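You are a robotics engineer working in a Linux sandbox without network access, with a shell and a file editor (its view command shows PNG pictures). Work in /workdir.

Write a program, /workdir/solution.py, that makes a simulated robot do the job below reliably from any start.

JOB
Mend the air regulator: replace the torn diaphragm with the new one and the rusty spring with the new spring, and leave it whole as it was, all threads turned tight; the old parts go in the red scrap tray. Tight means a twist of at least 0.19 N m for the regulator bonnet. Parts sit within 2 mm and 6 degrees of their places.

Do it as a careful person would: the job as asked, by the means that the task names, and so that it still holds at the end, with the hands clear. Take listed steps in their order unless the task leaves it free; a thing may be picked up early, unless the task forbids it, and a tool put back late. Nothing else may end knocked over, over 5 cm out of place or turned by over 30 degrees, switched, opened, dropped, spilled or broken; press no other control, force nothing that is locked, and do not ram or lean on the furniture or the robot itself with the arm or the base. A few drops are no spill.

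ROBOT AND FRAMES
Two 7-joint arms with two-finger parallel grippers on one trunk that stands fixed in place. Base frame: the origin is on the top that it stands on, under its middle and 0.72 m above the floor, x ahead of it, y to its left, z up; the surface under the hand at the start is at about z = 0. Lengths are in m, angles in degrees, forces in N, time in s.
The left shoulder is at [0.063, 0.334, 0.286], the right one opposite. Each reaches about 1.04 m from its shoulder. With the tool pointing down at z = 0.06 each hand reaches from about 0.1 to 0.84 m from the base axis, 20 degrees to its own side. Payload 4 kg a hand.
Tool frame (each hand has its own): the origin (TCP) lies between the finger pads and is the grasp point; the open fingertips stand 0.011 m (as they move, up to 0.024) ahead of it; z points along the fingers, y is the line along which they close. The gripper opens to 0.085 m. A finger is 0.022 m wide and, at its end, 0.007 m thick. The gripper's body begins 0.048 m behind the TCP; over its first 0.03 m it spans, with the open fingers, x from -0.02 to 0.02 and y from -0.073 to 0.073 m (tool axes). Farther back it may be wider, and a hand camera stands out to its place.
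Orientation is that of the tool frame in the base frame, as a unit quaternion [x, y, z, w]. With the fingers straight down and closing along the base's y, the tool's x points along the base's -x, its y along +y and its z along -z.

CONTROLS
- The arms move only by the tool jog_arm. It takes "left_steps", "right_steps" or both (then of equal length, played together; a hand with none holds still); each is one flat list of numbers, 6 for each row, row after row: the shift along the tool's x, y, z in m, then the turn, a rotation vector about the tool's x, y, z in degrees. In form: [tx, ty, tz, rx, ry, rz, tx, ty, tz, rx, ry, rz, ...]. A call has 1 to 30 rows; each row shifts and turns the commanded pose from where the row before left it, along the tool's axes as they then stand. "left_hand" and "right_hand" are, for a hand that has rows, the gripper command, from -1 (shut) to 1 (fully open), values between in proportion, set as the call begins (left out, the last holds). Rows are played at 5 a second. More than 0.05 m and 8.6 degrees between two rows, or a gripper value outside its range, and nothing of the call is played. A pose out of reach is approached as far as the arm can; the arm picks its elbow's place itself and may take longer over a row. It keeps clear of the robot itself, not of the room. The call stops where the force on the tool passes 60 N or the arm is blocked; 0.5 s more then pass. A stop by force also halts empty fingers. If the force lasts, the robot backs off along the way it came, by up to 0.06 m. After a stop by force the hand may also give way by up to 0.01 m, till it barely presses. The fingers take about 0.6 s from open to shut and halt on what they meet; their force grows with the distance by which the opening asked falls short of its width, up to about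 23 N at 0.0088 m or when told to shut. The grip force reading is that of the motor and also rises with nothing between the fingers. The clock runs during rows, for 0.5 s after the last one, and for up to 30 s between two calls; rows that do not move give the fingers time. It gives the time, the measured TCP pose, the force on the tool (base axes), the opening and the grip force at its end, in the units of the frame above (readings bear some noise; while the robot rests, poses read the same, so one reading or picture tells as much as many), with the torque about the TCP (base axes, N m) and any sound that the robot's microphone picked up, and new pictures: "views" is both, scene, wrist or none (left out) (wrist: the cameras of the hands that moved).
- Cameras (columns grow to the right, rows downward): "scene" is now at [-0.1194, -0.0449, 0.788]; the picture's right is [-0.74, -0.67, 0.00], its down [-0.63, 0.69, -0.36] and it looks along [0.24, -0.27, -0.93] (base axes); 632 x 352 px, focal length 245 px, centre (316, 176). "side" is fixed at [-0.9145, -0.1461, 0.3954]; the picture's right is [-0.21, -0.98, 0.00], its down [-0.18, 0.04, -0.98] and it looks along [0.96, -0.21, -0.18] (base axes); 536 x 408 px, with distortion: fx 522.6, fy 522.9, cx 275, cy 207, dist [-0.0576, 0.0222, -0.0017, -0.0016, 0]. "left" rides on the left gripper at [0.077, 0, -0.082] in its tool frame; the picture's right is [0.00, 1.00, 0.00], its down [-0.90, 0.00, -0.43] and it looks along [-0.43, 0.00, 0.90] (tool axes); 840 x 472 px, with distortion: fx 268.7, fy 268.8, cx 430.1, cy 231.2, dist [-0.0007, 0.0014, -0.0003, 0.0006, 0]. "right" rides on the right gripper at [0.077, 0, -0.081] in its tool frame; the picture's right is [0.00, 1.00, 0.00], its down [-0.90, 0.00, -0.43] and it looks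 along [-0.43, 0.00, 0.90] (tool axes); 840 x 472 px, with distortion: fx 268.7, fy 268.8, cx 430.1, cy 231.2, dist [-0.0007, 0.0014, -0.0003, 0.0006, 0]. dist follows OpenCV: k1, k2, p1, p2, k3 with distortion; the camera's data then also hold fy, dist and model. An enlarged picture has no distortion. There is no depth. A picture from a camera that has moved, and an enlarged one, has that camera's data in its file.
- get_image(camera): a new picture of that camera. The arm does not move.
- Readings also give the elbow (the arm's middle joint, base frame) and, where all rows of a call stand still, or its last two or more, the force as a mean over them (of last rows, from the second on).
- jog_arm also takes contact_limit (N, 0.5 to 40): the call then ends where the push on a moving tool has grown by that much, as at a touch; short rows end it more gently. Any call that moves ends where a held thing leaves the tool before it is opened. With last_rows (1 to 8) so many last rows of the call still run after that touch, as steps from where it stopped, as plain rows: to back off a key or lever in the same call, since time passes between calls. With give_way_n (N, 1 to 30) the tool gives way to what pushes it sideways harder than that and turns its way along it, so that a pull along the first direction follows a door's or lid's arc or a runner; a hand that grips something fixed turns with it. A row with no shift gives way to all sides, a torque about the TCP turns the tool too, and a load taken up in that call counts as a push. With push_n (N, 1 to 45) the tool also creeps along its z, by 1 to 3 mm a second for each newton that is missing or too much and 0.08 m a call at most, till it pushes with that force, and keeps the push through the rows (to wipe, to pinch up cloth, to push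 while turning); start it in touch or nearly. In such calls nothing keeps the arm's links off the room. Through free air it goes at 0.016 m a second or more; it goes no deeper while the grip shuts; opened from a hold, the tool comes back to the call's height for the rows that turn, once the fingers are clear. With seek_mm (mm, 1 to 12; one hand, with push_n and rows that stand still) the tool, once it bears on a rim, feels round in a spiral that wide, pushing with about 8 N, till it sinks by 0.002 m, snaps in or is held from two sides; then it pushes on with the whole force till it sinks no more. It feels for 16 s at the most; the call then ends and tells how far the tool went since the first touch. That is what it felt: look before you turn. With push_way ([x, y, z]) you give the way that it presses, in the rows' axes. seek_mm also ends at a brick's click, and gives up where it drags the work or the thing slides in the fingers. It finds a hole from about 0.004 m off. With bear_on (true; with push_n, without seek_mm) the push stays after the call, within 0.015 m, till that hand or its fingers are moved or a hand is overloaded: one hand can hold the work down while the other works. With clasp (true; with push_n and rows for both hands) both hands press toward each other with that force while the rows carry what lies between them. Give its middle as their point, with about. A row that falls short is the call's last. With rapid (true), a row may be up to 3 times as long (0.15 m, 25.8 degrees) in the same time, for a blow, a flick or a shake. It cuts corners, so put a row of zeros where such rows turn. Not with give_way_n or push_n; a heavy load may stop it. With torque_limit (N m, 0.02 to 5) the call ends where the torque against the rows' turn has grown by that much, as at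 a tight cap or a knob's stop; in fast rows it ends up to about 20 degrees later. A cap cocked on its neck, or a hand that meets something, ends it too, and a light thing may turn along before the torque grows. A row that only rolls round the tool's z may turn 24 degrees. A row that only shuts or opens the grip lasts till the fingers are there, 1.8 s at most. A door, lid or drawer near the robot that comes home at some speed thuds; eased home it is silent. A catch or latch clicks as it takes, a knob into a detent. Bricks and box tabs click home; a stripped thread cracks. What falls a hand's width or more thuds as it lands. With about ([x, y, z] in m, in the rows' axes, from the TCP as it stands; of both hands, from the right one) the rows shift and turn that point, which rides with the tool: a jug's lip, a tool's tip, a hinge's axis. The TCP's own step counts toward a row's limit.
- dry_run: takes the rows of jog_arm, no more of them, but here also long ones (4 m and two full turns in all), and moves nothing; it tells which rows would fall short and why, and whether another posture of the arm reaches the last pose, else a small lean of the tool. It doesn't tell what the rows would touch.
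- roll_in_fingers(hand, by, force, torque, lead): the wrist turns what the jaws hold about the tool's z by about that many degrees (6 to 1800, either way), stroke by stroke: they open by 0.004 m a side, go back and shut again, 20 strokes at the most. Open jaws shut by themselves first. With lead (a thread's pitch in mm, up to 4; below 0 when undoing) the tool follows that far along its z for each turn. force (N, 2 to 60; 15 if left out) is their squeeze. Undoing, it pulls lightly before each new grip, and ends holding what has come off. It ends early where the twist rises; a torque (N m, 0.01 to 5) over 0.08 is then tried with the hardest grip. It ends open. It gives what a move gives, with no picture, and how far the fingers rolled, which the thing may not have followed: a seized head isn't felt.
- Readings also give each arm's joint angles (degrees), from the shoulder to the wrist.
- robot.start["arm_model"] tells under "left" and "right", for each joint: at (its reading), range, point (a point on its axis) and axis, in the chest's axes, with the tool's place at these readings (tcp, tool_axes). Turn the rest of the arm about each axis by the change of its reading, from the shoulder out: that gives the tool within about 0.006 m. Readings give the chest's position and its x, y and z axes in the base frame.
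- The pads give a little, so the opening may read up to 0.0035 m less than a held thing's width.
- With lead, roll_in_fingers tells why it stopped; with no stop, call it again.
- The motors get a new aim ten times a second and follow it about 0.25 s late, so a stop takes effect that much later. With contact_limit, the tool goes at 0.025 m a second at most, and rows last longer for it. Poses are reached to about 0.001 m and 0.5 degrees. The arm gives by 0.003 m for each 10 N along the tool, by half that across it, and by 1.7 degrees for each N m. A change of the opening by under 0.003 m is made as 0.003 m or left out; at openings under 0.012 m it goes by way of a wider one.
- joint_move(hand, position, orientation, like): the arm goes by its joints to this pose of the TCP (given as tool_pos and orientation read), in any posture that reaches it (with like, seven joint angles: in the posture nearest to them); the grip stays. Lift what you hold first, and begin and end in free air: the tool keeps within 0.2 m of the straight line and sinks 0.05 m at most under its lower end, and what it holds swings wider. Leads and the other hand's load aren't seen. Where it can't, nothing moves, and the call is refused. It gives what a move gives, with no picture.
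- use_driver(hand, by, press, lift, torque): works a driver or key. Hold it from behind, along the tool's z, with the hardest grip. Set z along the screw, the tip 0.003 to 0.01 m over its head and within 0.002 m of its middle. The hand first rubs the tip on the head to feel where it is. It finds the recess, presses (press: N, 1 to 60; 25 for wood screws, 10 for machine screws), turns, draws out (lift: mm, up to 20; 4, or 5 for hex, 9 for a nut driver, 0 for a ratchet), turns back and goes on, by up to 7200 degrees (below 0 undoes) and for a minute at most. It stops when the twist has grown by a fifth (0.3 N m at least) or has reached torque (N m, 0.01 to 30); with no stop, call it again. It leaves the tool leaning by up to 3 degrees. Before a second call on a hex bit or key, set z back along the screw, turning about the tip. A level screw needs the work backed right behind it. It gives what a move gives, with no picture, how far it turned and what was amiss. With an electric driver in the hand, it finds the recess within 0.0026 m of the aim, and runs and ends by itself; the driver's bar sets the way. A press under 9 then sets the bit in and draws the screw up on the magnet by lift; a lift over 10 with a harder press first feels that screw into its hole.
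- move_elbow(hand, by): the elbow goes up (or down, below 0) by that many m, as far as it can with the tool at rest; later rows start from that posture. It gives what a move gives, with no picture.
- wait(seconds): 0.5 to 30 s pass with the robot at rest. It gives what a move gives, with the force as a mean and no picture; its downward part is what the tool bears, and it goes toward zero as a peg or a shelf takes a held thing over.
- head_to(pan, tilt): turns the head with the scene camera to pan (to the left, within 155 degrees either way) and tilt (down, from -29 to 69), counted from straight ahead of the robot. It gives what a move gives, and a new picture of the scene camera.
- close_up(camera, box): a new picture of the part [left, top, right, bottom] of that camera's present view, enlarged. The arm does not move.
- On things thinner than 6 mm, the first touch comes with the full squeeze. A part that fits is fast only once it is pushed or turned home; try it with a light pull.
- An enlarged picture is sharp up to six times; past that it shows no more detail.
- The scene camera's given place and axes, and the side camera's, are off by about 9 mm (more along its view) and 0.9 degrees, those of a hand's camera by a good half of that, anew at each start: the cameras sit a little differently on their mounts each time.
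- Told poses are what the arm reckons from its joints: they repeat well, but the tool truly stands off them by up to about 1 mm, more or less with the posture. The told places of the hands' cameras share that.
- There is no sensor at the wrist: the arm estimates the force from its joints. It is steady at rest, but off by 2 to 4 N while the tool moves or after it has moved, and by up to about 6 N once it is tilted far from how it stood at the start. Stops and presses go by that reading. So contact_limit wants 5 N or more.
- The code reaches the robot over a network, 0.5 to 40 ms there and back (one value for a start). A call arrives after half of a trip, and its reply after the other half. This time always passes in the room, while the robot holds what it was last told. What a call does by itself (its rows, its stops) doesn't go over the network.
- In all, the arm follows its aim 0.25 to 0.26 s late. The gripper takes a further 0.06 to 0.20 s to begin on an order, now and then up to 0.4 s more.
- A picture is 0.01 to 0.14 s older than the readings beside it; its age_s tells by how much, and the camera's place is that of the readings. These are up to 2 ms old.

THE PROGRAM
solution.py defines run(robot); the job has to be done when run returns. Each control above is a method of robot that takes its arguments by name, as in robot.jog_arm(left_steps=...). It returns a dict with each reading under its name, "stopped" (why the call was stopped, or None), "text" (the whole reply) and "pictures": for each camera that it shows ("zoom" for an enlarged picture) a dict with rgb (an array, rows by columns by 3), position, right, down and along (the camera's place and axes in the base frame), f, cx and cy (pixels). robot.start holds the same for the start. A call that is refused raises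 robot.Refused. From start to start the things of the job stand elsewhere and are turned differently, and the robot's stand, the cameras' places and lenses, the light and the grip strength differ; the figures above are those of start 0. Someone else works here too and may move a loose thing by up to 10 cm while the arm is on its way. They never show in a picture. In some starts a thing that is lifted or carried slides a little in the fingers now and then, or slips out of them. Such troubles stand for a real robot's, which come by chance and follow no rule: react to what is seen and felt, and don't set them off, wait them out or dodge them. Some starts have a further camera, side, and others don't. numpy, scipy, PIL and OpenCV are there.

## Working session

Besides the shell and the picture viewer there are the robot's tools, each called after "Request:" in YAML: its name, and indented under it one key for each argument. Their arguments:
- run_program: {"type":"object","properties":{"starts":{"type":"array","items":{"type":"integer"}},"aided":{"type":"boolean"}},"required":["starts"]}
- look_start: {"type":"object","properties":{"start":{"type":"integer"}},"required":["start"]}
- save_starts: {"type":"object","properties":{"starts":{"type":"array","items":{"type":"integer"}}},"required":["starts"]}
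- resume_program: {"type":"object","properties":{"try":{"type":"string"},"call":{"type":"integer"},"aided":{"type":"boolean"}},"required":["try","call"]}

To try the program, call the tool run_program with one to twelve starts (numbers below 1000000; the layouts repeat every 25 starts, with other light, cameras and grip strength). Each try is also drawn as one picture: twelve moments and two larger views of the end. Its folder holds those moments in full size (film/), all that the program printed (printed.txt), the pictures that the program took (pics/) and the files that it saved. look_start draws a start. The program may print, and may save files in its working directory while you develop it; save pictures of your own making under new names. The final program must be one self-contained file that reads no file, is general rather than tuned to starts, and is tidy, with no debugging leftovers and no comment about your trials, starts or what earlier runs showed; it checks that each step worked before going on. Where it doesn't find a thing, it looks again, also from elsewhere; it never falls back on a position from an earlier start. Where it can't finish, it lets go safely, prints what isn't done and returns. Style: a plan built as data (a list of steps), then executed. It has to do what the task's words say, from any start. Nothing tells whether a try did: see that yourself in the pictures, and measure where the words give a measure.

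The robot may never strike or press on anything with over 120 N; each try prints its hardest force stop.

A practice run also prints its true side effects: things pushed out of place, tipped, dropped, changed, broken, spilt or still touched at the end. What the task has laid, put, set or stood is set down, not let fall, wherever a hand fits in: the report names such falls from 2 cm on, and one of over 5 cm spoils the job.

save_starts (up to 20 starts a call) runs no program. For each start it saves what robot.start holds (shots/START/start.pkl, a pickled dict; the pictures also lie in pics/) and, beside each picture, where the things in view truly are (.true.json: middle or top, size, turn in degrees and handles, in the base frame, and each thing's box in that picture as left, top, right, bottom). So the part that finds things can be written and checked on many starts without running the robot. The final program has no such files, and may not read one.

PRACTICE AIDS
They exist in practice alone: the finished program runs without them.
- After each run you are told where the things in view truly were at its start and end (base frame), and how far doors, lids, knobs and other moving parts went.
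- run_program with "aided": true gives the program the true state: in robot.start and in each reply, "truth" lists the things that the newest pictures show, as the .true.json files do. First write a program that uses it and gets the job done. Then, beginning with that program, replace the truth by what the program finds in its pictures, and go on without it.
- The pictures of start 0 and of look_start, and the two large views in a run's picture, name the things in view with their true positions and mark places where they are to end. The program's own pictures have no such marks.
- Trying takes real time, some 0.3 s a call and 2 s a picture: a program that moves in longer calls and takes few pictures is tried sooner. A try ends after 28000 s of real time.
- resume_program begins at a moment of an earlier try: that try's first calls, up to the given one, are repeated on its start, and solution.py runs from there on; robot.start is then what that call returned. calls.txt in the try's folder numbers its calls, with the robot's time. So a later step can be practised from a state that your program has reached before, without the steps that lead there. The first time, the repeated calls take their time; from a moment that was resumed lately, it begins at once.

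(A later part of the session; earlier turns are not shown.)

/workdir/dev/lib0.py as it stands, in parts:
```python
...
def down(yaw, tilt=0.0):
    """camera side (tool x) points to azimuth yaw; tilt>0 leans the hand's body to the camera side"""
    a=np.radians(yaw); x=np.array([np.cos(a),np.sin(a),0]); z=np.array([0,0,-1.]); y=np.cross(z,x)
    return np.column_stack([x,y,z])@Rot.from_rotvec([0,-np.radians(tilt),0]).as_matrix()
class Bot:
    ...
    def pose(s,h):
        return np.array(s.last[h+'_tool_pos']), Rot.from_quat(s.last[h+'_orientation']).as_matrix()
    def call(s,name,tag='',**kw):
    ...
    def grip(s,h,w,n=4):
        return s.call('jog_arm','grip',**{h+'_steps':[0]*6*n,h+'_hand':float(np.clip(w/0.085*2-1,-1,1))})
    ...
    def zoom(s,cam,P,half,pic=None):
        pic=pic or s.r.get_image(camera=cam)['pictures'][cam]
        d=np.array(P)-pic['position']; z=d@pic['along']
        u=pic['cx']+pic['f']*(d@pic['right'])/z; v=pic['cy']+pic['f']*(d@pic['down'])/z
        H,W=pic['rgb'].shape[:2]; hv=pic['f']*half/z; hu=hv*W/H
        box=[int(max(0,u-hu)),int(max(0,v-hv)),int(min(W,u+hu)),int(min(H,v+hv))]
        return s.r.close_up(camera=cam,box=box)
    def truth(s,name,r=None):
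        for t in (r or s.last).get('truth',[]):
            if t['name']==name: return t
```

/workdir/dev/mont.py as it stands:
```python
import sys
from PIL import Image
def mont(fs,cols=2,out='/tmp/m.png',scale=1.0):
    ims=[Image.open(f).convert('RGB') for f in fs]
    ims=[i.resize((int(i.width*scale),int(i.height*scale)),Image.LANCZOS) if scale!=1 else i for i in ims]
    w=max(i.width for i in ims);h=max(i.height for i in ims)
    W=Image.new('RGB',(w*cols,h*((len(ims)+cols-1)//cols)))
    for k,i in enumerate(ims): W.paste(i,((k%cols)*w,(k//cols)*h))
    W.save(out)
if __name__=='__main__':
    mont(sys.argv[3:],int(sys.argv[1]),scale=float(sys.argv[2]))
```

```bash
cd /workdir; d=$(ls -d runs/* | tail -1); cut -c1-330 $d/printed.txt | head -24
```

```text
[joint_move ] t=10.6 right p=[0.2903 0.0599 0.1202] z=[ 0.002 -0.004 -1.   ] yaw=0.0 F=[1.1, 0.9, 0.3] T=[0.05, 0.18, -0.06] w=0.0851 g=0.1 q=[51.7, 32.7, -11.3, 100.5, 8.4, 47.8, -66.9]  
real 9.380165815353394
z+5 [289.6  59.9 114.6] [ 0.11 -0.11] 0.0 [-0.2, 0.3, 0.6]  11.3
30x.04mm [289.6  59.7 114.8] [ 0.   -0.11] 0.0 [-0.3, 0.4, 0.6]  17.8
30x.06mm [289.7  59.8 111.8] [ 0.   -0.23] 0.0 [0.1, 1.9, 1.2]  24.3
yaw3 [289.6  59.9 111.8] [-0.   -0.11] -2.86 [1.4, 1.8, 0.6]  25.0
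20x.04deg [289.8  59.9 111.8] [-0.   -0.11] -3.78 [1.0, 0.7, 0.5]  29.5
20x.14deg [289.9  60.  111.8] [ 0.11 -0.12] -6.42 [-0.2, 1.0, -0.4]  34.0
x+.4 [289.9  60.  111.7] [ 0.11 -0.12] -6.42 [-0.2, 0.9, -0.4]  34.7
x+.4 [290.9  60.1 111.8] [ 0.11 -0.12] -6.42 [0.4, 0.7, 0.9]  35.4
x+.4 [290.8  60.1 111.8] [ 0.11 -0.12] -6.42 [0.5, 0.7, 0.9]  36.1
x+.4 [292.2  59.8 111.9] [ 0.11 -0.12] -6.31 [0.0, 0.6, 0.8]  36.8
x+.4 [292.1  59.8 111.7] [ 0.11 -0.12] -6.42 [0.1, 0.7, 0.8]  37.5
x-.4 [292.1  59.8 111.8] [ 0.11 -0.12] -6.42 [0.0, 0.6, 0.7]  38.2
x-.4 [291.1  59.4 111.5] [ 0.11 -0.12] -6.42 [-0.1, 1.5, 0.2]  38.9
x-.4 [290.9  60.3 111.8] [ 0.11 -0.12] -6.42 [-0.1, 1.4, 0.5]  39.6
x-.4 [290.9  60.2 111.6] [ 0.11 -0.12] -6.42 [-0.2, 1.3, 0.6]  40.3
x-.4 [289.9  59.7 111.6] [ 0.11 -0.12] -6.42 [-0.4, 0.3, -0.1]  41.0
y+.4 [290.   59.7 111.6] [ 0.11 -0.12] -6.42 [-0.3, 0.4, 0.0]  41.7
y+.4 [290.   59.7 111.5] [ 0.11 -0.12] -6.42 [-0.3, 0.3, 0.0]  42.5
y+.4 [290.1  58.8 111.4] [ 0.11 -0.12] -6.42 [0.1, 0.8, -0.2]  43.1
y+.4 [289.2  58.6 111.6] [ 0.11 -0.12] -6.42 [0.4, -0.4, 0.5]  43.9
y-.4 [289.3  58.7 111.7] [ 0.11 -0.12] -6.42 [0.4, -0.5, 0.4]  44.5
y-.4 [290.1  59.  111.7] [-0.01 -0.11] -6.42 [0.0, -0.1, 1.2]  45.2
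```

```bash
cd /workdir; cat > dev/lib1.py <<'EOF'
class Bot1(Bot):
    def __init__(s,robot):
        Bot.__init__(s,robot); s.cmd={h:s.pose(h) for h in ('left','right')}
    def jog(s,h,rows,tag='',**kw):
        rows=np.array(rows,float).reshape(-1,6); rows[:,:3]=rows[:,:3].round(4); rows[:,3:]=rows[:,3:].round(2)
        r=s.call('jog_arm',tag,**{h+'_steps':[float(v) for v in rows.ravel()]},**kw)
        p,R=s.cmd[h]; p0=p
        for w in rows: p=p+R@w[:3]; R=R@Rot.from_rotvec(np.radians(w[3:])).as_matrix()
        s.cmd[h]=(p,R)
        if r['stopped']:
            m,Rm=s.pose(h); d=p-p0; n=np.linalg.norm(d)
            s.cmd[h]=(p0+d*((m-p0)@d)/n**2 if n>0.002 else m, R if np.abs(rows[:,3:]).max()<0.1 else Rm)
        return r
    def go(s,h,p,R=None,step=0.04,ang=8.,still=0,tag='',**kw):
        p0,R0=s.cmd[h]; p=np.array(p,float); R=R0 if R is None else R
        rv=Rot.from_matrix(R0.T@R).as_rotvec()
        n=int(max(1,np.ceil(np.linalg.norm(p-p0)/step),np.ceil(np.degrees(np.linalg.norm(rv))/ang)))
        rows=[];pc,Rc=p0,R0
        for i in range(1,n+1):
            w=np.r_[(Rc.T@(p0+(p-p0)*i/n-pc)).round(4),Rot.from_matrix(Rc.T@R0@Rot.from_rotvec(rv*i/n).as_matrix()).as_rotvec(degrees=True).round(2)]
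            rows.append(w); pc=pc+Rc@w[:3]; Rc=Rc@Rot.from_rotvec(w[3:],degrees=True).as_matrix()
        rows+= [np.zeros(6)]*still
        for i in range(0,len(rows),30):
            r=s.jog(h,rows[i:i+30],tag,**kw)
            if r['stopped']: break
        return r
    def jm(s,h,p,R,like):
        r=s.call('joint_move',hand=h,position=[float(v) for v in p],orientation=list(map(float,Rot.from_matrix(R).as_quat())),like=[float(v) for v in like]); s.cmd[h]=(np.array(p,float),R); return r
    def th(s,name):
        t=s.truth(name); print('    ',name,t and (t['centre'],t['foot_top_z'],t['yaw'],t['tilt']))
EOF
cat > dev/e7.py <<'EOF'
def run(robot):
    b=Bot1(robot); h='right'; R=down(0)
    P=np.array([0.12,0.185,0]); SB=np.array([0.24,0.28,0]); SU=np.array([0.26,0.18,0]); T=np.array([0.177,-0.088,0.004])
    D=np.array([0.094,0.07,0]); S=np.array([0.207,0.083,0])
    Z=lambda z:np.array([0,0,z])
    def look(P,half,tag):
        pic=robot.get_image(camera=h); b.last['truth']=pic['truth']
        r=b.zoom(h,P,half,pic['pictures'][h]); print('PIC',tag)
    def inhand(tag,dz=0.028,half=0.03):
        look(b.pose(h)[0]-Z(dz),half,'inhand '+tag)
    def op(w): return w/0.085*2-1
    def pick(name,p,ztcp,w,zlook,half):
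        b.go(h,p+Z(ztcp+0.05),R,right_hand=op(w+0.014)); look(p+Z(zlook),half,name)
        b.go(h,p+Z(ztcp),step=0.01); b.grip(h,0,1); b.th(name)
        b.go(h,p+Z(ztcp+0.03),step=0.005); b.th(name); inhand(name)
        b.go(h,p+Z(0.18))
    def put(name,p,ztcp,w,zt=None):
        b.go(h,p*[1,1,0]+Z(0.18),R); b.go(h,p+Z(ztcp+0.025),step=0.03)
        if zt: look(p+Z(zt),0.04,'target '+name)
        b.go(h,p+Z(ztcp+0.012),step=0.03)
        b.go(h,p+Z(ztcp-0.004),step=0.001,contact_limit=5); b.th(name)
        b.grip(h,w+0.008,1); b.go(h,p+Z(ztcp+0.05),step=0.01); b.th(name); b.go(h,p*[1,1,0]+Z(0.18))
    b.go(h,P+Z(0.19),down(-124),step=0.01)
    b.go(h,SB+Z(0.19),down(120)); b.go(h,SB+Z(0.19),R); inhand('bonnet',0.04,0.045)
    put('regulator bonnet',SB,0.0616,0.035)
    pick('spring button',P,0.126,0.022,0.095,0.04); put('spring button',SU,0.031,0.022)
    pick('rusty spring',P,0.1015,0.022,0.08,0.035); put('rusty spring',T+[0.02,0.03,0],0.0345,0.022)
    pick('torn diaphragm',P,0.0935,0.013,0.068,0.03); put('torn diaphragm',T+[0.0,-0.03,0],0.0305,0.013)
    b.go(h,P+Z(0.18)); b.go(h,P+Z(0.12)); look(P+Z(0.065),0.03,'neck')
    b.zoom('side',P+Z(0.06),0.07);b.zoom('side',SU+Z(0.01),0.07); b.go(h,P+Z(0.18)); b.go(h,D+Z(0.18))
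    pick('new diaphragm',D,0.0305,0.013,0.005,0.03); put('new diaphragm',P,0.0935,0.013,0.07)
    b.go(h,S+Z(0.18))
    pick('new spring',S,0.0345,0.022,0.017,0.03); put('new spring',P,0.1015,0.022,0.08)
    b.go(h,SU+Z(0.18))
    pick('spring button',SU,0.031,0.022,0.01,0.025); put('spring button',P,0.126,0.022,0.1)
    look(P+Z(0.09),0.04,'stack')
    b.go(h,SB+Z(0.18))
    pick('regulator bonnet',SB,0.056,0.035,0.04,0.05)
EOF
cat dev/lib0.py dev/lib1.py dev/e7.py > solution.py
```

```text
(no output)
```

Request:
resume_program:
  try: "008_start3"
  call: 57
  aided: true

```text
start 3: the program crashed; ended at 106 s after 15 calls; force stops 0; side effects: none; picture: runs/011_start3/film.png
truly, at the start (base frame, m): new diaphragm middle [0.094, 0.07, 0.009], turned 48.0 degrees; new spring middle [0.207, 0.083, 0.017], turned -87.0 degrees; regulator bonnet middle [0.12, 0.185, 0.094], turned -90.0 degrees; scrap top [0.177, -0.088, 0.004], turned -93.0 degrees; regulator leaflet middle [0.482, 0.164, 0.133], turned -85.0 degrees; red scrap tray middle [0.177, -0.088, 0.015], turned -93.0 degrees
truly, at the end (base frame, m): new diaphragm middle [0.094, 0.07, 0.009], turned 48.0 degrees; new spring middle [0.207, 0.083, 0.017], turned -87.0 degrees; spring button middle [0.12, 0.185, 0.103], turned -90.0 degrees; regulator bonnet middle [0.201, 0.242, 0.042], turned -84.0 degrees; torn diaphragm middle [0.12, 0.185, 0.072], turned -90.0 degrees; scrap top [0.177, -0.088, 0.004], turned -93.0 degrees; regulator leaflet middle [0.482, 0.164, 0.133], turned -85.0 degrees
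2412 0.0726] z=[-0.0006 -0.006  -1.    ] yaw=168.1 F=[1.8, 0.0, 1.1] T=[0.07, 0.38, 0.05] w=0.0339 g=23.0 q=[75.8, 50.5, -2.4, 72.7, 2.2, 57.1, 89.5]  stopped in row 5 (right hand): the force on the tool changed by as much as was asked; the commanded pose now lies on the row's line, as far along as the tool got
      ["stopped in row 5 (right hand): the force on the tool changed by as much as was asked; the commanded pose now lies on the row's line, as far along as the tool got"]
     regulator bonnet ([0.19, 0.241, 0.049], [0.011, 0.086], -84.0, 1)
[jog_arm grip] t=102.3 right p=[0.1902 0.2411 0.0724] z=[-0.0006 -0.006  -1.    ] yaw=168.1 F=[1.8, 0.2, 0.6] T=[0.09, 0.36, 0.06] w=0.0437 g=0.1 q=[75.8, 50.5, -2.4, 72.7, 2.2, 57.1, 89.5] [1.79, 0.22, 0.74] 
[jog_arm ] t=103.6 right p=[0.1903 0.241  0.1126] z=[-0.0004 -0.004  -1.    ] yaw=168.1 F=[1.4, 1.3, 0.3] T=[-0.06, 0.45, -0.15] w=0.0437 g=0.0 q=[75.5, 47.5, -3.0, 70.7, 2.4, 62.0, 89.4]  
     regulator bonnet ([0.201, 0.242, 0.042], [-0.001, 0.086], -84.0, 13)
[jog_arm ] t=104.5 right p=[0.1902 0.2413 0.1807] z=[-0.0004 -0.004  -1.    ] yaw=168.1 F=[0.5, 1.2, -0.2] T=[0.01, 0.25, 0.05] w=0.0437 g=0.0 q=[75.1, 43.6, -3.9, 65.2, 2.8, 71.4, 89.2]  
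[jog_arm ] t=106.0 right p=[0.3268 0.3093 0.1755] z=[-0.0044 -0.0036 -1.    ] yaw=168.0 F=[1.0, 0.9, 0.6] T=[-0.06, 0.28, 0.19] w=0.0364 g=0.1 q=[66.5, 65.0, -3.9, 21.3, 3.3, 94.1, 100.1]  
Traceback (most recent call last):
  File "solution.py", line 111, in run
    pick('spring button',P,0.126,0.022,0.095,0.04); put('spring button',SU,0.031,0.022)
    ~~~~^^^^^^^^^^^^^^^^^^^^^^^^^^^^^^^^^^^^^^^^^^
  File "solution.py", line 98, in pick
    b.go(h,p+Z(ztcp+0.05),R,right_hand=op(w+0.014)); look(p+Z(zlook),half,name)
                                                     ~~~~^^^^^^^^^^^^^^^^^^^^^^
  File "solution.py", line 93, in look
    r=b.zoom(h,P,half,pic['pictures'][h]); print('PIC',tag)
  File "solution.py", line 52, in zoom
    return s.r.close_up(camera=cam,box=box)
           ~~~~~~~~~~~~^^^^^^^^^^^^^^^^^^^^
Refused: -82 is not a number from 0 to 472
```

```bash
cd /workdir; d=$(ls -d runs/* | tail -1); cut -c1-330 $d/printed.txt | grep -E "grip|stopped|^  |reach" | sed 's/jog_arm //; s/right //; s/q=\[[^]]*\]//; s/z=\[[^]]*\]//; s/T=\[[^]]*\]//' | cut -c1-140; ls $d/pics | grep zoom.png
```

```text
      ['hand out of reach, approached as far as the arm can: row 10 (row 10: the arm would meet the other arm; short by 0.01 m and 8.0 degre
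      ['hand out of reach, approached as far as the arm can: row 1 (row 1: the arm would meet the other arm; short by 0.0 m and 8.0 degrees)
[] t=101.4 p=[0.1902 0.2412 0.0726]  yaw=168.1 F=[1.8, 0.0, 1.1]  w=0.0339 g=23.0   stopped in row 5 (right hand): the force on the tool cha
      ["stopped in row 5 (hand): the force on the tool changed by as much as was asked; the commanded pose now lies on the row's line, as fa
     regulator bonnet ([0.19, 0.241, 0.049], [0.011, 0.086], -84.0, 1)
[grip] t=102.3 p=[0.1902 0.2411 0.0724]  yaw=168.1 F=[1.8, 0.2, 0.6]  w=0.0437 g=0.1  [1.79, 0.22, 0.74] 
     regulator bonnet ([0.201, 0.242, 0.042], [-0.001, 0.086], -84.0, 13)
  File "<frozen runpy>", line 203, in _run_module_as_main
  File "<frozen runpy>", line 88, in _run_code
  File "solution.py", line 111, in run
    pick('spring button',P,0.126,0.022,0.095,0.04); put('spring button',SU,0.031,0.022)
    ~~~~^^^^^^^^^^^^^^^^^^^^^^^^^^^^^^^^^^^^^^^^^^
  File "solution.py", line 98, in pick
    b.go(h,p+Z(ztcp+0.05),R,right_hand=op(w+0.014)); look(p+Z(zlook),half,name)
                                                     ~~~~^^^^^^^^^^^^^^^^^^^^^^
  File "solution.py", line 93, in look
    r=b.zoom(h,P,half,pic['pictures'][h]); print('PIC',tag)
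  File "solution.py", line 52, in zoom
    return s.r.close_up(camera=cam,box=box)
           ~~~~~~~~~~~~^^^^^^^^^^^^^^^^^^^^
           ~~~~~~~~~~~~^^
079_zoom.png
```

```bash
cd /workdir; python3 - <<'EOF'
s=open('dev/e7.py').read()
s=s.replace("b.go(h,SB+Z(0.19),down(120)); b.go(h,SB+Z(0.19),R);","b.go(h,[0.28,0.15,0.19],down(160)); b.go(h,[0.28,0.15,0.19],R); b.go(h,SB+Z(0.19),R);")
s=s.replace("SB=np.array([0.24,0.28,0])","SB=np.array([0.26,0.25,0])").replace("SU=np.array([0.26,0.18,0])","SU=np.array([0.26,0.16,0])")
open('dev/e7.py','w').write(s)
s=open('dev/lib1.py').read()
s=s.replace("        p,R=s.cmd[h]; p0=p\n","        assert 'out of reach' not in r['text']\n        p,R=s.cmd[h]; p0=p\n")
open('dev/lib1.py','w').write(s)
EOF
cat dev/lib0.py dev/lib1.py dev/e7.py > solution.py
```

```text
(no output)
```

Request:
resume_program:
  try: "008_start3"
  call: 57
  aided: true

```text
start 3: the program ran to its end; ended at 233 s after 139 calls; force stops 0; side effects: rg bonnet is still touched; picture: runs/012_start3/film.png
truly, at the start (base frame, m): new diaphragm middle [0.094, 0.07, 0.009], turned 48.0 degrees; new spring middle [0.207, 0.083, 0.017], turned -87.0 degrees; regulator bonnet middle [0.12, 0.185, 0.094], turned -90.0 degrees; scrap top [0.177, -0.088, 0.004], turned -93.0 degrees; regulator leaflet middle [0.482, 0.164, 0.133], turned -85.0 degrees; red scrap tray middle [0.177, -0.088, 0.015], turned -93.0 degrees
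truly, at the end (base frame, m): new diaphragm middle [0.12, 0.185, 0.072], turned 47.0 degrees; new spring middle [0.12, 0.186, 0.084], turned -87.0 degrees; spring button middle [0.12, 0.186, 0.103], turned -90.0 degrees; regulator bonnet middle [0.261, 0.25, 0.162], turned 108.0 degrees; torn diaphragm middle [0.178, -0.118, 0.013], turned -90.0 degrees; rusty spring middle [0.197, -0.058, 0.021], turned -90.0 degrees; scrap top [0.177, -0.088, 0.004], turned -93.0 degrees; regulator leaflet middle [0.482, 0.164, 0.133], turned -85.0 degrees; red scrap tray middle [0.177, -0.088, 0.015], turned -93.0 degrees
1.5] T=[0.19, 0.33, 0.08] w=0.0221 g=23.2 q=[105.1, 42.4, 37.7, 87.3, -28.4, 60.4, -60.1]  stopped in row 17 (right hand): the force on the tool changed by as much as was asked; the commanded pose now lies on the row's line, as far along as the tool got
      ["stopped in row 17 (right hand): the force on the tool changed by as much as was asked; the commanded pose now lies on the row's line, as far along as the tool got"]
     spring button ([0.12, 0.185, 0.103], [0.095, 0.111], -90.0, 1)
[jog_arm grip] t=222.2 right p=[0.1199 0.1852 0.1254] z=[-0.004 -0.004 -1.   ] yaw=0.2 F=[1.0, 0.2, 0.9] T=[0.19, 0.35, 0.08] w=0.0308 g=0.1 q=[105.1, 42.4, 37.7, 87.3, -28.4, 60.4, -60.1] [0.98, 0.28, 1.02] 
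[jog_arm ] t=223.8 right p=[0.1199 0.1854 0.1768] z=[-0.004 -0.004 -1.   ] yaw=0.2 F=[1.6, 1.5, 0.6] T=[-0.09, 0.34, -0.28] w=0.0308 g=0.1 q=[105.7, 38.5, 39.0, 83.6, -25.3, 67.0, -62.5]  
     spring button ([0.12, 0.186, 0.103], [0.095, 0.111], -90.0, 0)
[jog_arm ] t=224.6 right p=[0.1198 0.1855 0.1795] z=[-0.004 -0.004 -1.   ] yaw=0.2 F=[0.0, 1.4, 1.3] T=[-0.07, -0.05, -0.23] w=0.0308 g=0.1 q=[105.7, 38.4, 39.0, 83.2, -25.2, 67.5, -62.7]  
PIC stack
[jog_arm ] t=225.9 right p=[0.26   0.2507 0.1795] z=[-0.002 -0.008 -1.   ] yaw=0.3 F=[1.3, -0.5, 0.3] T=[0.1, 0.25, -0.01] w=0.0308 g=0.1 q=[86.3, 50.7, 37.4, 57.7, -28.5, 79.9, -54.6]  
[jog_arm ] t=227.3 right p=[0.2598 0.2498 0.1054] z=[ 0.    -0.004 -1.   ] yaw=0.2 F=[1.2, 0.9, 0.7] T=[-0.02, 0.29, -0.04] w=0.0487 g=0.0 q=[86.5, 54.4, 35.2, 64.4, -29.9, 69.8, -52.7]  
PIC regulator bonnet
[jog_arm ] t=228.8 right p=[0.2595 0.2508 0.0557] z=[-0.002 -0.004 -1.   ] yaw=0.2 F=[1.0, 1.1, 0.4] T=[-0.03, 0.33, 0.11] w=0.0487 g=0.0 q=[86.7, 58.2, 34.8, 66.7, -32.5, 64.5, -51.0]  
[jog_arm grip] t=230.2 right p=[0.2598 0.25   0.0557] z=[-0.002 -0.004 -1.   ] yaw=0.2 F=[0.3, 1.2, 0.2] T=[0.02, 0.29, 0.02] w=0.0339 g=24.3 q=[86.7, 58.1, 34.8, 66.9, -32.4, 64.4, -50.9] [0.48, 1.05, 0.33] 
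     regulator bonnet ([0.261, 0.25, 0.037], [0.0, 0.074], 108.0, 0)
[jog_arm ] t=232.1 right p=[0.2597 0.2503 0.0852] z=[ 0.    -0.004 -1.   ] yaw=0.2 F=[0.1, 1.2, -0.7] T=[-0.01, 0.15, -0.07] w=0.0339 g=23.9 q=[86.7, 55.9, 35.3, 65.5, -31.1, 67.6, -51.9]  
     regulator bonnet ([0.261, 0.25, 0.067], [0.03, 0.104], 108.0, 0)
PIC inhand regulator bonnet
[jog_arm ] t=233.2 right p=[0.2598 0.2504 0.1802] z=[ 0.    -0.004 -1.   ] yaw=0.2 F=[1.8, -0.1, -0.2] T=[-0.01, 0.4, -0.12] w=0.0339 g=23.9 q=[86.0, 50.3, 36.2, 58.0, -27.4, 79.4, -55.1]
```

```bash
cd /workdir; d=$(ls -d runs/* | tail -1); cut -c1-330 $d/printed.txt | grep -E "grip|stopped|^  |reach" | grep -v '\["stopped' | sed 's/jog_arm //; s/right //; s/q=\[[^]]*\]//; s/z=\[[^]]*\]//; s/T=\[[^]]*\]//' | cut -c1-110; ls $d/pics | grep zoom.png | tr '\n' ' '
```

```text
[] t=108.5 p=[0.2602 0.2508 0.061 ]  yaw=0.0 F=[0.4, 0.5, 0.9]  w=0.0344 g=23.6   stopped in row 16 (right han
     regulator bonnet ([0.261, 0.251, 0.037], [0.0, 0.074], 109.0, 0)
[grip] t=109.4 p=[0.2602 0.2508 0.0609]  yaw=0.0 F=[0.4, 0.9, 0.4]  w=0.0437 g=0.1  [0.44, 0.76, 0.43] 
     regulator bonnet ([0.261, 0.251, 0.037], [0.0, 0.074], 108.0, 0)
[grip] t=116.1 p=[0.1196 0.1852 0.1259]  yaw=0.3 F=[0.2, -0.4, 0.6]  w=0.0221 g=23.7  [0.01, -0.15, 0.47] 
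     spring button ([0.12, 0.185, 0.103], [0.095, 0.111], -90.0, 0)
     spring button ([0.12, 0.186, 0.133], [0.125, 0.141], -90.0, 0)
[] t=125.6 p=[0.26   0.1601 0.031 ]  yaw=0.2 F=[0.8, 0.9, 1.4]  w=0.0221 g=23.4   stopped in row 15 (right han
     spring button ([0.261, 0.16, 0.008], [0.0, 0.016], -90.0, 0)
[grip] t=126.5 p=[0.26   0.1601 0.031 ]  yaw=0.2 F=[0.8, 0.9, 1.0]  w=0.0308 g=0.1  [0.76, 0.9, 1.12] 
     spring button ([0.261, 0.16, 0.008], [0.0, 0.016], -90.0, 0)
[grip] t=133.5 p=[0.1199 0.1844 0.101 ]  yaw=0.2 F=[1.1, 2.1, 0.1]  w=0.0216 g=23.6  [1.44, 1.9, 0.37] 
     rusty spring ([0.119, 0.185, 0.084], [0.067, 0.101], -90.0, 0)
     rusty spring ([0.12, 0.185, 0.114], [0.097, 0.131], -90.0, 0)
[] t=143.8 p=[ 0.1977 -0.0577  0.0381]  yaw=0.2 F=[-0.4, 0.1, 1.3]  w=0.0216 g=24.1   stopped in row 16 (right
     rusty spring ([0.197, -0.058, 0.021], [0.004, 0.038], -90.0, 0)
[grip] t=144.7 p=[ 0.1977 -0.0578  0.0381]  yaw=0.2 F=[-0.3, 0.4, 1.0]  w=0.0305 g=0.1  [-0.38, 0.35, 0.97] 
     rusty spring ([0.197, -0.058, 0.021], [0.004, 0.038], -90.0, 0)
[grip] t=152.2 p=[0.1199 0.1846 0.0924]  yaw=0.1 F=[1.3, 1.8, 0.0]  w=0.014 g=24.0  [0.92, 1.6, 0.33] 
     torn diaphragm ([0.12, 0.185, 0.072], [0.063, 0.081], -90.0, 0)
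     torn diaphragm ([0.12, 0.185, 0.103], [0.094, 0.112], -90.0, 0)
[] t=163.3 p=[ 0.1781 -0.1177  0.033 ]  yaw=0.2 F=[1.0, 0.9, 1.0]  w=0.014 g=23.4   stopped in row 17 (right h
     torn diaphragm ([0.178, -0.118, 0.013], [0.004, 0.022], -90.0, 0)
[grip] t=164.8 p=[ 0.1781 -0.1177  0.033 ]  yaw=0.2 F=[1.5, 1.0, 0.2]  w=0.0207 g=0.0  [1.39, 0.99, 0.25] 
     torn diaphragm ([0.178, -0.118, 0.013], [0.004, 0.022], -90.0, 0)
[grip] t=176.8 p=[0.0948 0.0699 0.0297]  yaw=0.2 F=[1.1, 0.7, 1.5]  w=0.014 g=23.9  [1.56, 0.73, 1.44] 
     new diaphragm ([0.094, 0.07, 0.009], [0.0, 0.018], 48.0, 0)
     new diaphragm ([0.093, 0.07, 0.039], [0.03, 0.048], 48.0, 0)
[] t=185.7 p=[0.1204 0.1851 0.0962]  yaw=0.3 F=[2.1, 0.6, 1.1]  w=0.014 g=23.5   stopped in row 12 (right hand
     new diaphragm ([0.12, 0.185, 0.076], [0.066, 0.085], 48.0, 1)
[grip] t=186.8 p=[0.1195 0.1847 0.0961]  yaw=0.3 F=[2.4, 1.3, 0.3]  w=0.0207 g=0.1  [2.44, 1.15, 0.46] 
     new diaphragm ([0.12, 0.185, 0.072], [0.063, 0.081], 48.0, 0)
[grip] t=193.8 p=[0.2076 0.0831 0.0352]  yaw=0.2 F=[0.6, 1.0, 1.8]  w=0.0216 g=23.5  [0.57, 0.97, 1.65] 
     new spring ([0.207, 0.083, 0.017], [0.0, 0.034], -87.0, 0)
     new spring ([0.207, 0.084, 0.047], [0.03, 0.064], -87.0, 0)
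[] t=203.4 p=[0.1202 0.1854 0.102 ]  yaw=0.2 F=[0.7, 0.1, 1.5]  w=0.0216 g=23.4   stopped in row 16 (right han
     new spring ([0.12, 0.186, 0.084], [0.067, 0.101], -87.0, 0)
[grip] t=204.4 p=[0.1202 0.1854 0.1019]  yaw=0.2 F=[0.7, 0.4, 1.1]  w=0.0305 g=0.0  [0.72, 0.39, 1.11] 
     new spring ([0.12, 0.186, 0.084], [0.067, 0.101], -87.0, 0)
[grip] t=211.4 p=[0.2604 0.1602 0.0306]  yaw=0.2 F=[0.5, 0.6, 1.4]  w=0.0221 g=24.2  [0.54, 0.57, 1.35] 
     spring button ([0.261, 0.16, 0.008], [0.0, 0.017], -90.0, 1)
     spring button ([0.26, 0.16, 0.039], [0.031, 0.047], -90.0, 1)
[] t=221.2 p=[0.1199 0.1852 0.1254]  yaw=0.2 F=[0.9, 0.5, 1.5]  w=0.0221 g=23.2   stopped in row 17 (right han
     spring button ([0.12, 0.185, 0.103], [0.095, 0.111], -90.0, 1)
[grip] t=222.2 p=[0.1199 0.1852 0.1254]  yaw=0.2 F=[1.0, 0.2, 0.9]  w=0.0308 g=0.1  [0.98, 0.28, 1.02] 
     spring button ([0.12, 0.186, 0.103], [0.095, 0.111], -90.0, 0)
[grip] t=230.2 p=[0.2598 0.25   0.0557]  yaw=0.2 F=[0.3, 1.2, 0.2]  w=0.0339 g=24.3  [0.48, 1.05, 0.33] 
     regulator bonnet ([0.261, 0.25, 0.037], [0.0, 0.074], 108.0, 0)
     regulator bonnet ([0.261, 0.25, 0.067], [0.03, 0.104], 108.0, 0)
081_zoom.png 092_zoom.png 098_zoom.png 111_zoom.png 117_zoom.png 129_zoom.png 135_zoom.png 148_zoom.png 150_zoom.png 152_zoom.png 158_zoom.png 163_zoom.png 169_zoom.png 178_zoom.png 184_zoom.png 189_zoom.png 199_zoom.png 204_zoom.png 210_zoom.png 217_zoom.png 222_zoom.png 227_zoom.png 
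```

```bash
cd /workdir; python3 dev/mont.py 4 0.56 runs/012_start3/pics/*zoom.png
```

```text
(no output)
```

View /tmp/m.png

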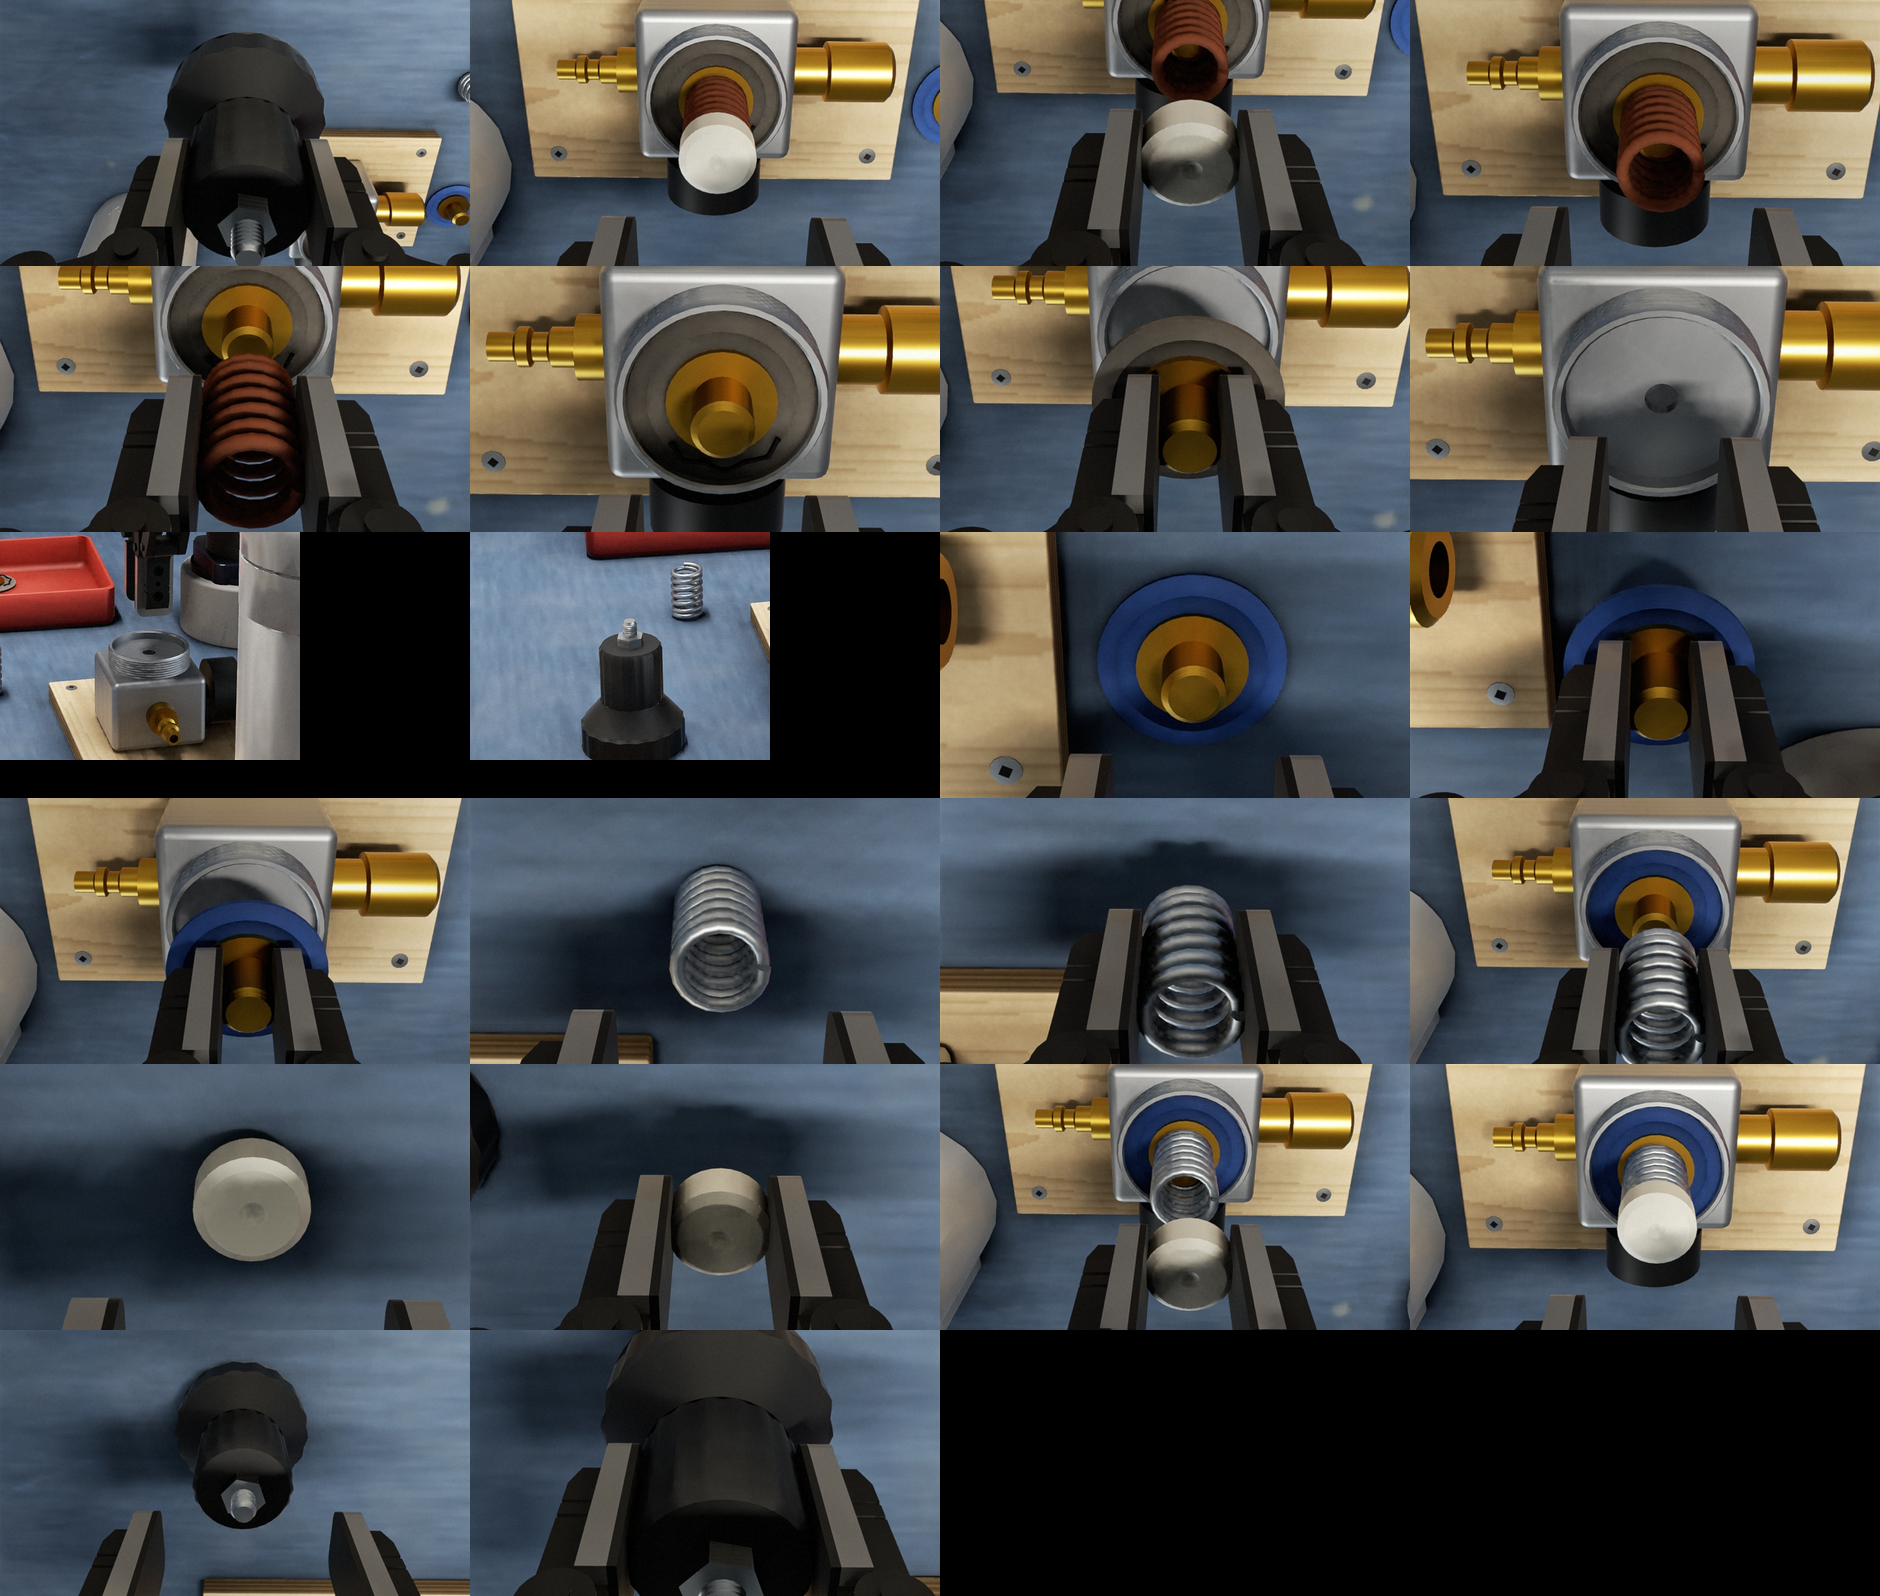

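```bash
cd /workdir; cat > dev/e8.py <<'EOF'
def run(robot):
    b=Bot1(robot); h='right'
    c=robot.start['pictures']['side']; a=np.degrees(np.arctan2(c['right'][1],c['right'][0])); print(a,c['along'])
    P=np.array([0.42,-0.25,0.30])
    b.go(h,P,down(-100)); b.go(h,P,down(a-90)); 
    b.zoom('side',P+[0,0,0.1],0.16)
    b.grip(h,0.03,1); b.zoom('side',P+[0,0,0.03],0.08)
    b.go(h,P,down(a)); b.zoom('side',P+[0,0,0.1],0.16); b.zoom('side',P+[0,0,0.03],0.08)
    t=time.time()
    r=b.call('move_elbow',hand=h,by=0.3); print(time.time()-t, r['right_elbow'])
    b.zoom('side',[0,0,0.06],0.1)
    b.zoom('scene',[0,0,0.06],0.1)
EOF
cat dev/lib0.py dev/lib1.py dev/e8.py > solution.py
```

```text
(no output)
```

Request:
run_program:
  starts: [7]
  aided: true

```text
start 7: the program crashed; ended at 4 s after 1 calls; force stops 0; side effects: none; picture: runs/013_start7/film.png
truly, at the start (base frame, m): new diaphragm middle [0.197, 0.279, 0.009], turned 17.0 degrees; new spring middle [0.24, 0.125, 0.017], turned -35.0 degrees; regulator bonnet middle [0.13, 0.165, 0.094], turned 90.0 degrees; scrap top [0.209, 0.469, 0.004], turned 75.0 degrees; red scrap tray middle [0.209, 0.469, 0.015], turned 75.0 degrees
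truly, at the end (base frame, m): new diaphragm middle [0.197, 0.279, 0.009], turned 17.0 degrees; new spring middle [0.24, 0.125, 0.017], turned -35.0 degrees; regulator bonnet middle [0.13, 0.165, 0.094], turned 90.0 degrees; scrap top [0.209, 0.469, 0.004], turned 75.0 degrees; red scrap tray middle [0.209, 0.469, 0.015], turned 75.0 degrees
37.850862499205924 [-0.5823  0.7493 -0.3153]
[jog_arm ] t=4.1 right p=[ 0.4192 -0.2478  0.2985] z=[ 0.  0. -1.] yaw=-100.9 F=[1.1, -0.5, 1.3] T=[0.1, 0.17, 0.21] w=0.0852 g=0.2 q=[-27.8, 66.7, -124.0, 96.6, 59.3, 117.6, 175.4]  
      ['right hand out of reach, approached as far as the arm can: row 11 (row 11: joint 6, 7 at its end (1 is at the shoulder); short by 0.003 m and 1.0 degrees)']
Traceback (most recent call last):
  File "solution.py", line 91, in run
    b.go(h,P,down(-100)); b.go(h,P,down(a-90));
    ~~~~^^^^^^^^^^^^^^^^
  File "solution.py", line 80, in go
    r=s.jog(h,rows[i:i+30],tag,**kw)
  File "solution.py", line 62, in jog
    assert 'out of reach' not in r['text']
           ^^^^^^^^^^^^^^^^^^^^^^^^^^^^^^^
AssertionError
```

```bash
cd /workdir; python3 - <<'EOF'
s=open('dev/e8.py').read()
s=s.replace("P=np.array([0.42,-0.25,0.30])","P=np.array([0.42,0.0,0.26])").replace("b.go(h,P,down(-100)); b.go(h,P,down(a-90));","b.go(h,P,down(90)); b.go(h,P,down(a-90));")
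open('dev/e8.py','w').write(s)
EOF
cat dev/lib0.py dev/lib1.py dev/e8.py > solution.py
```

```text
(no output)
```

Request:
run_program:
  starts: [7]
  aided: true

```text
start 7: the program ran to its end; ended at 13 s after 17 calls; force stops 0; side effects: none; picture: runs/014_start7/film.png
truly, at the start (base frame, m): new diaphragm middle [0.197, 0.279, 0.009], turned 17.0 degrees; new spring middle [0.24, 0.125, 0.017], turned -35.0 degrees; regulator bonnet middle [0.13, 0.165, 0.094], turned 90.0 degrees; scrap top [0.209, 0.469, 0.004], turned 75.0 degrees; red scrap tray middle [0.209, 0.469, 0.015], turned 75.0 degrees
truly, at the end (base frame, m): new diaphragm middle [0.197, 0.279, 0.009], turned 17.0 degrees; new spring middle [0.24, 0.125, 0.017], turned -35.0 degrees; regulator bonnet middle [0.13, 0.165, 0.094], turned 90.0 degrees; scrap top [0.209, 0.469, 0.004], turned 75.0 degrees; red scrap tray middle [0.209, 0.469, 0.015], turned 75.0 degrees
37.850862499205924 [-0.5823  0.7493 -0.3153]
[jog_arm ] t=3.0 right p=[ 0.4204 -0.0001  0.2597] z=[ 0.      0.0028 -1.    ] yaw=89.8 F=[0.6, -0.4, 0.6] T=[-0.06, 0.21, 0.18] w=0.0852 g=0.2 q=[54.8, 26.9, 19.8, 81.3, -9.4, 73.3, 55.5]  
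[jog_arm ] t=7.1 right p=[ 0.42   -0.0006  0.2598] z=[ 0.0036  0.0027 -1.    ] yaw=-52.3 F=[-0.1, 1.1, -0.1] T=[-0.11, 0.0, 0.05] w=0.0852 g=0.0 q=[74.7, 33.1, 54.9, 82.5, -27.2, 78.1, -71.2]  
[jog_arm grip] t=8.6 right p=[ 0.42   -0.0006  0.2597] z=[ 0.0036  0.0027 -1.    ] yaw=-52.2 F=[-0.1, 1.1, 0.0] T=[-0.1, 0.0, 0.04] w=0.0304 g=0.2 q=[74.7, 33.1, 54.8, 82.4, -27.2, 78.1, -71.1] [-0.1, 1.07, -0.05] 
[jog_arm ] t=11.6 right p=[ 0.4199 -0.0005  0.2601] z=[ 0.0007 -0.0019 -1.    ] yaw=38.0 F=[0.5, -0.7, 1.0] T=[0.21, 0.13, 0.07] w=0.0304 g=0.0 q=[61.9, 28.1, 31.2, 81.5, -14.6, 74.5, 8.2]  
[move_elbow ] t=12.8 right p=[ 0.4199 -0.0005  0.2599] z=[ 0.0006 -0.0019 -1.    ] yaw=37.8 F=[-0.1, 0.1, 1.5] T=[-0.04, 0.01, 0.03] w=0.0304 g=0.0 q=[56.7, 27.2, 22.7, 81.2, -10.5, 73.7, 4.5]  
      ['right hand out of reach, approached as far as the arm can: row 1']
1.2163925170898438 [0.1719, -0.171, 0.6591]
```

```bash
cd /workdir; cat > dev/grid.py <<'EOF'
import json,glob,sys,numpy as np,cv2
sys.path.insert(0,'dev')
def load(f):
    c=json.load(open(f[:-4]+'.json')); c={k:(np.array(v) if isinstance(v,list) else v) for k,v in c.items()}
    c['rgb']=cv2.imread(f)[:,:,::-1].copy(); return c
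def proj(c,P):
    d=np.atleast_2d(P)-c['position']; z=d@c['along']
    return np.c_[c['cx']+c['f']*(d@c['right'])/z,c['cy']+c['f']*(d@c['down'])/z]
EOF
python3 - <<'EOF'
import sys; sys.path.insert(0,'dev')
from grid import *
fs=sorted(glob.glob('runs/014_start7/pics/*zoom.png')); print(fs)
out=[]
for k,f in enumerate(fs):
    c=load(f); im=np.clip((c['rgb']/255.)**0.6*255,0,255).astype(np.uint8); im=cv2.resize(im,None,fx=1.2,fy=1.2); c['f']*=1.2;c['cx']*=1.2;c['cy']*=1.2
    if k<4:
        P=np.array([0.42,0,0.26]); u=c['right']
        for i in range(-5,6):
            a=proj(c,[P+u*i*0.02+[0,0,-0.04],P+u*i*0.02+[0,0,0.26]]).astype(int); cv2.line(im,tuple(a[0]),tuple(a[1]),(255,0,0) if i==0 else (0,255,0),1)
        for j in range(-2,14):
            a=proj(c,[P-u*0.1+[0,0,j*0.02],P+u*0.1+[0,0,j*0.02]]).astype(int); cv2.line(im,tuple(a[0]),tuple(a[1]),(255,0,0) if j%5==0 else (0,255,0),1)
    cv2.imwrite(f'/tmp/g{k}.png',im[:,:,::-1])
EOF
python3 dev/mont.py 3 0.85 /tmp/g[0-5].png
```

```text
['runs/014_start7/pics/005_zoom.png', 'runs/014_start7/pics/008_zoom.png', 'runs/014_start7/pics/011_zoom.png', 'runs/014_start7/pics/013_zoom.png', 'runs/014_start7/pics/017_zoom.png', 'runs/014_start7/pics/019_zoom.png']
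```

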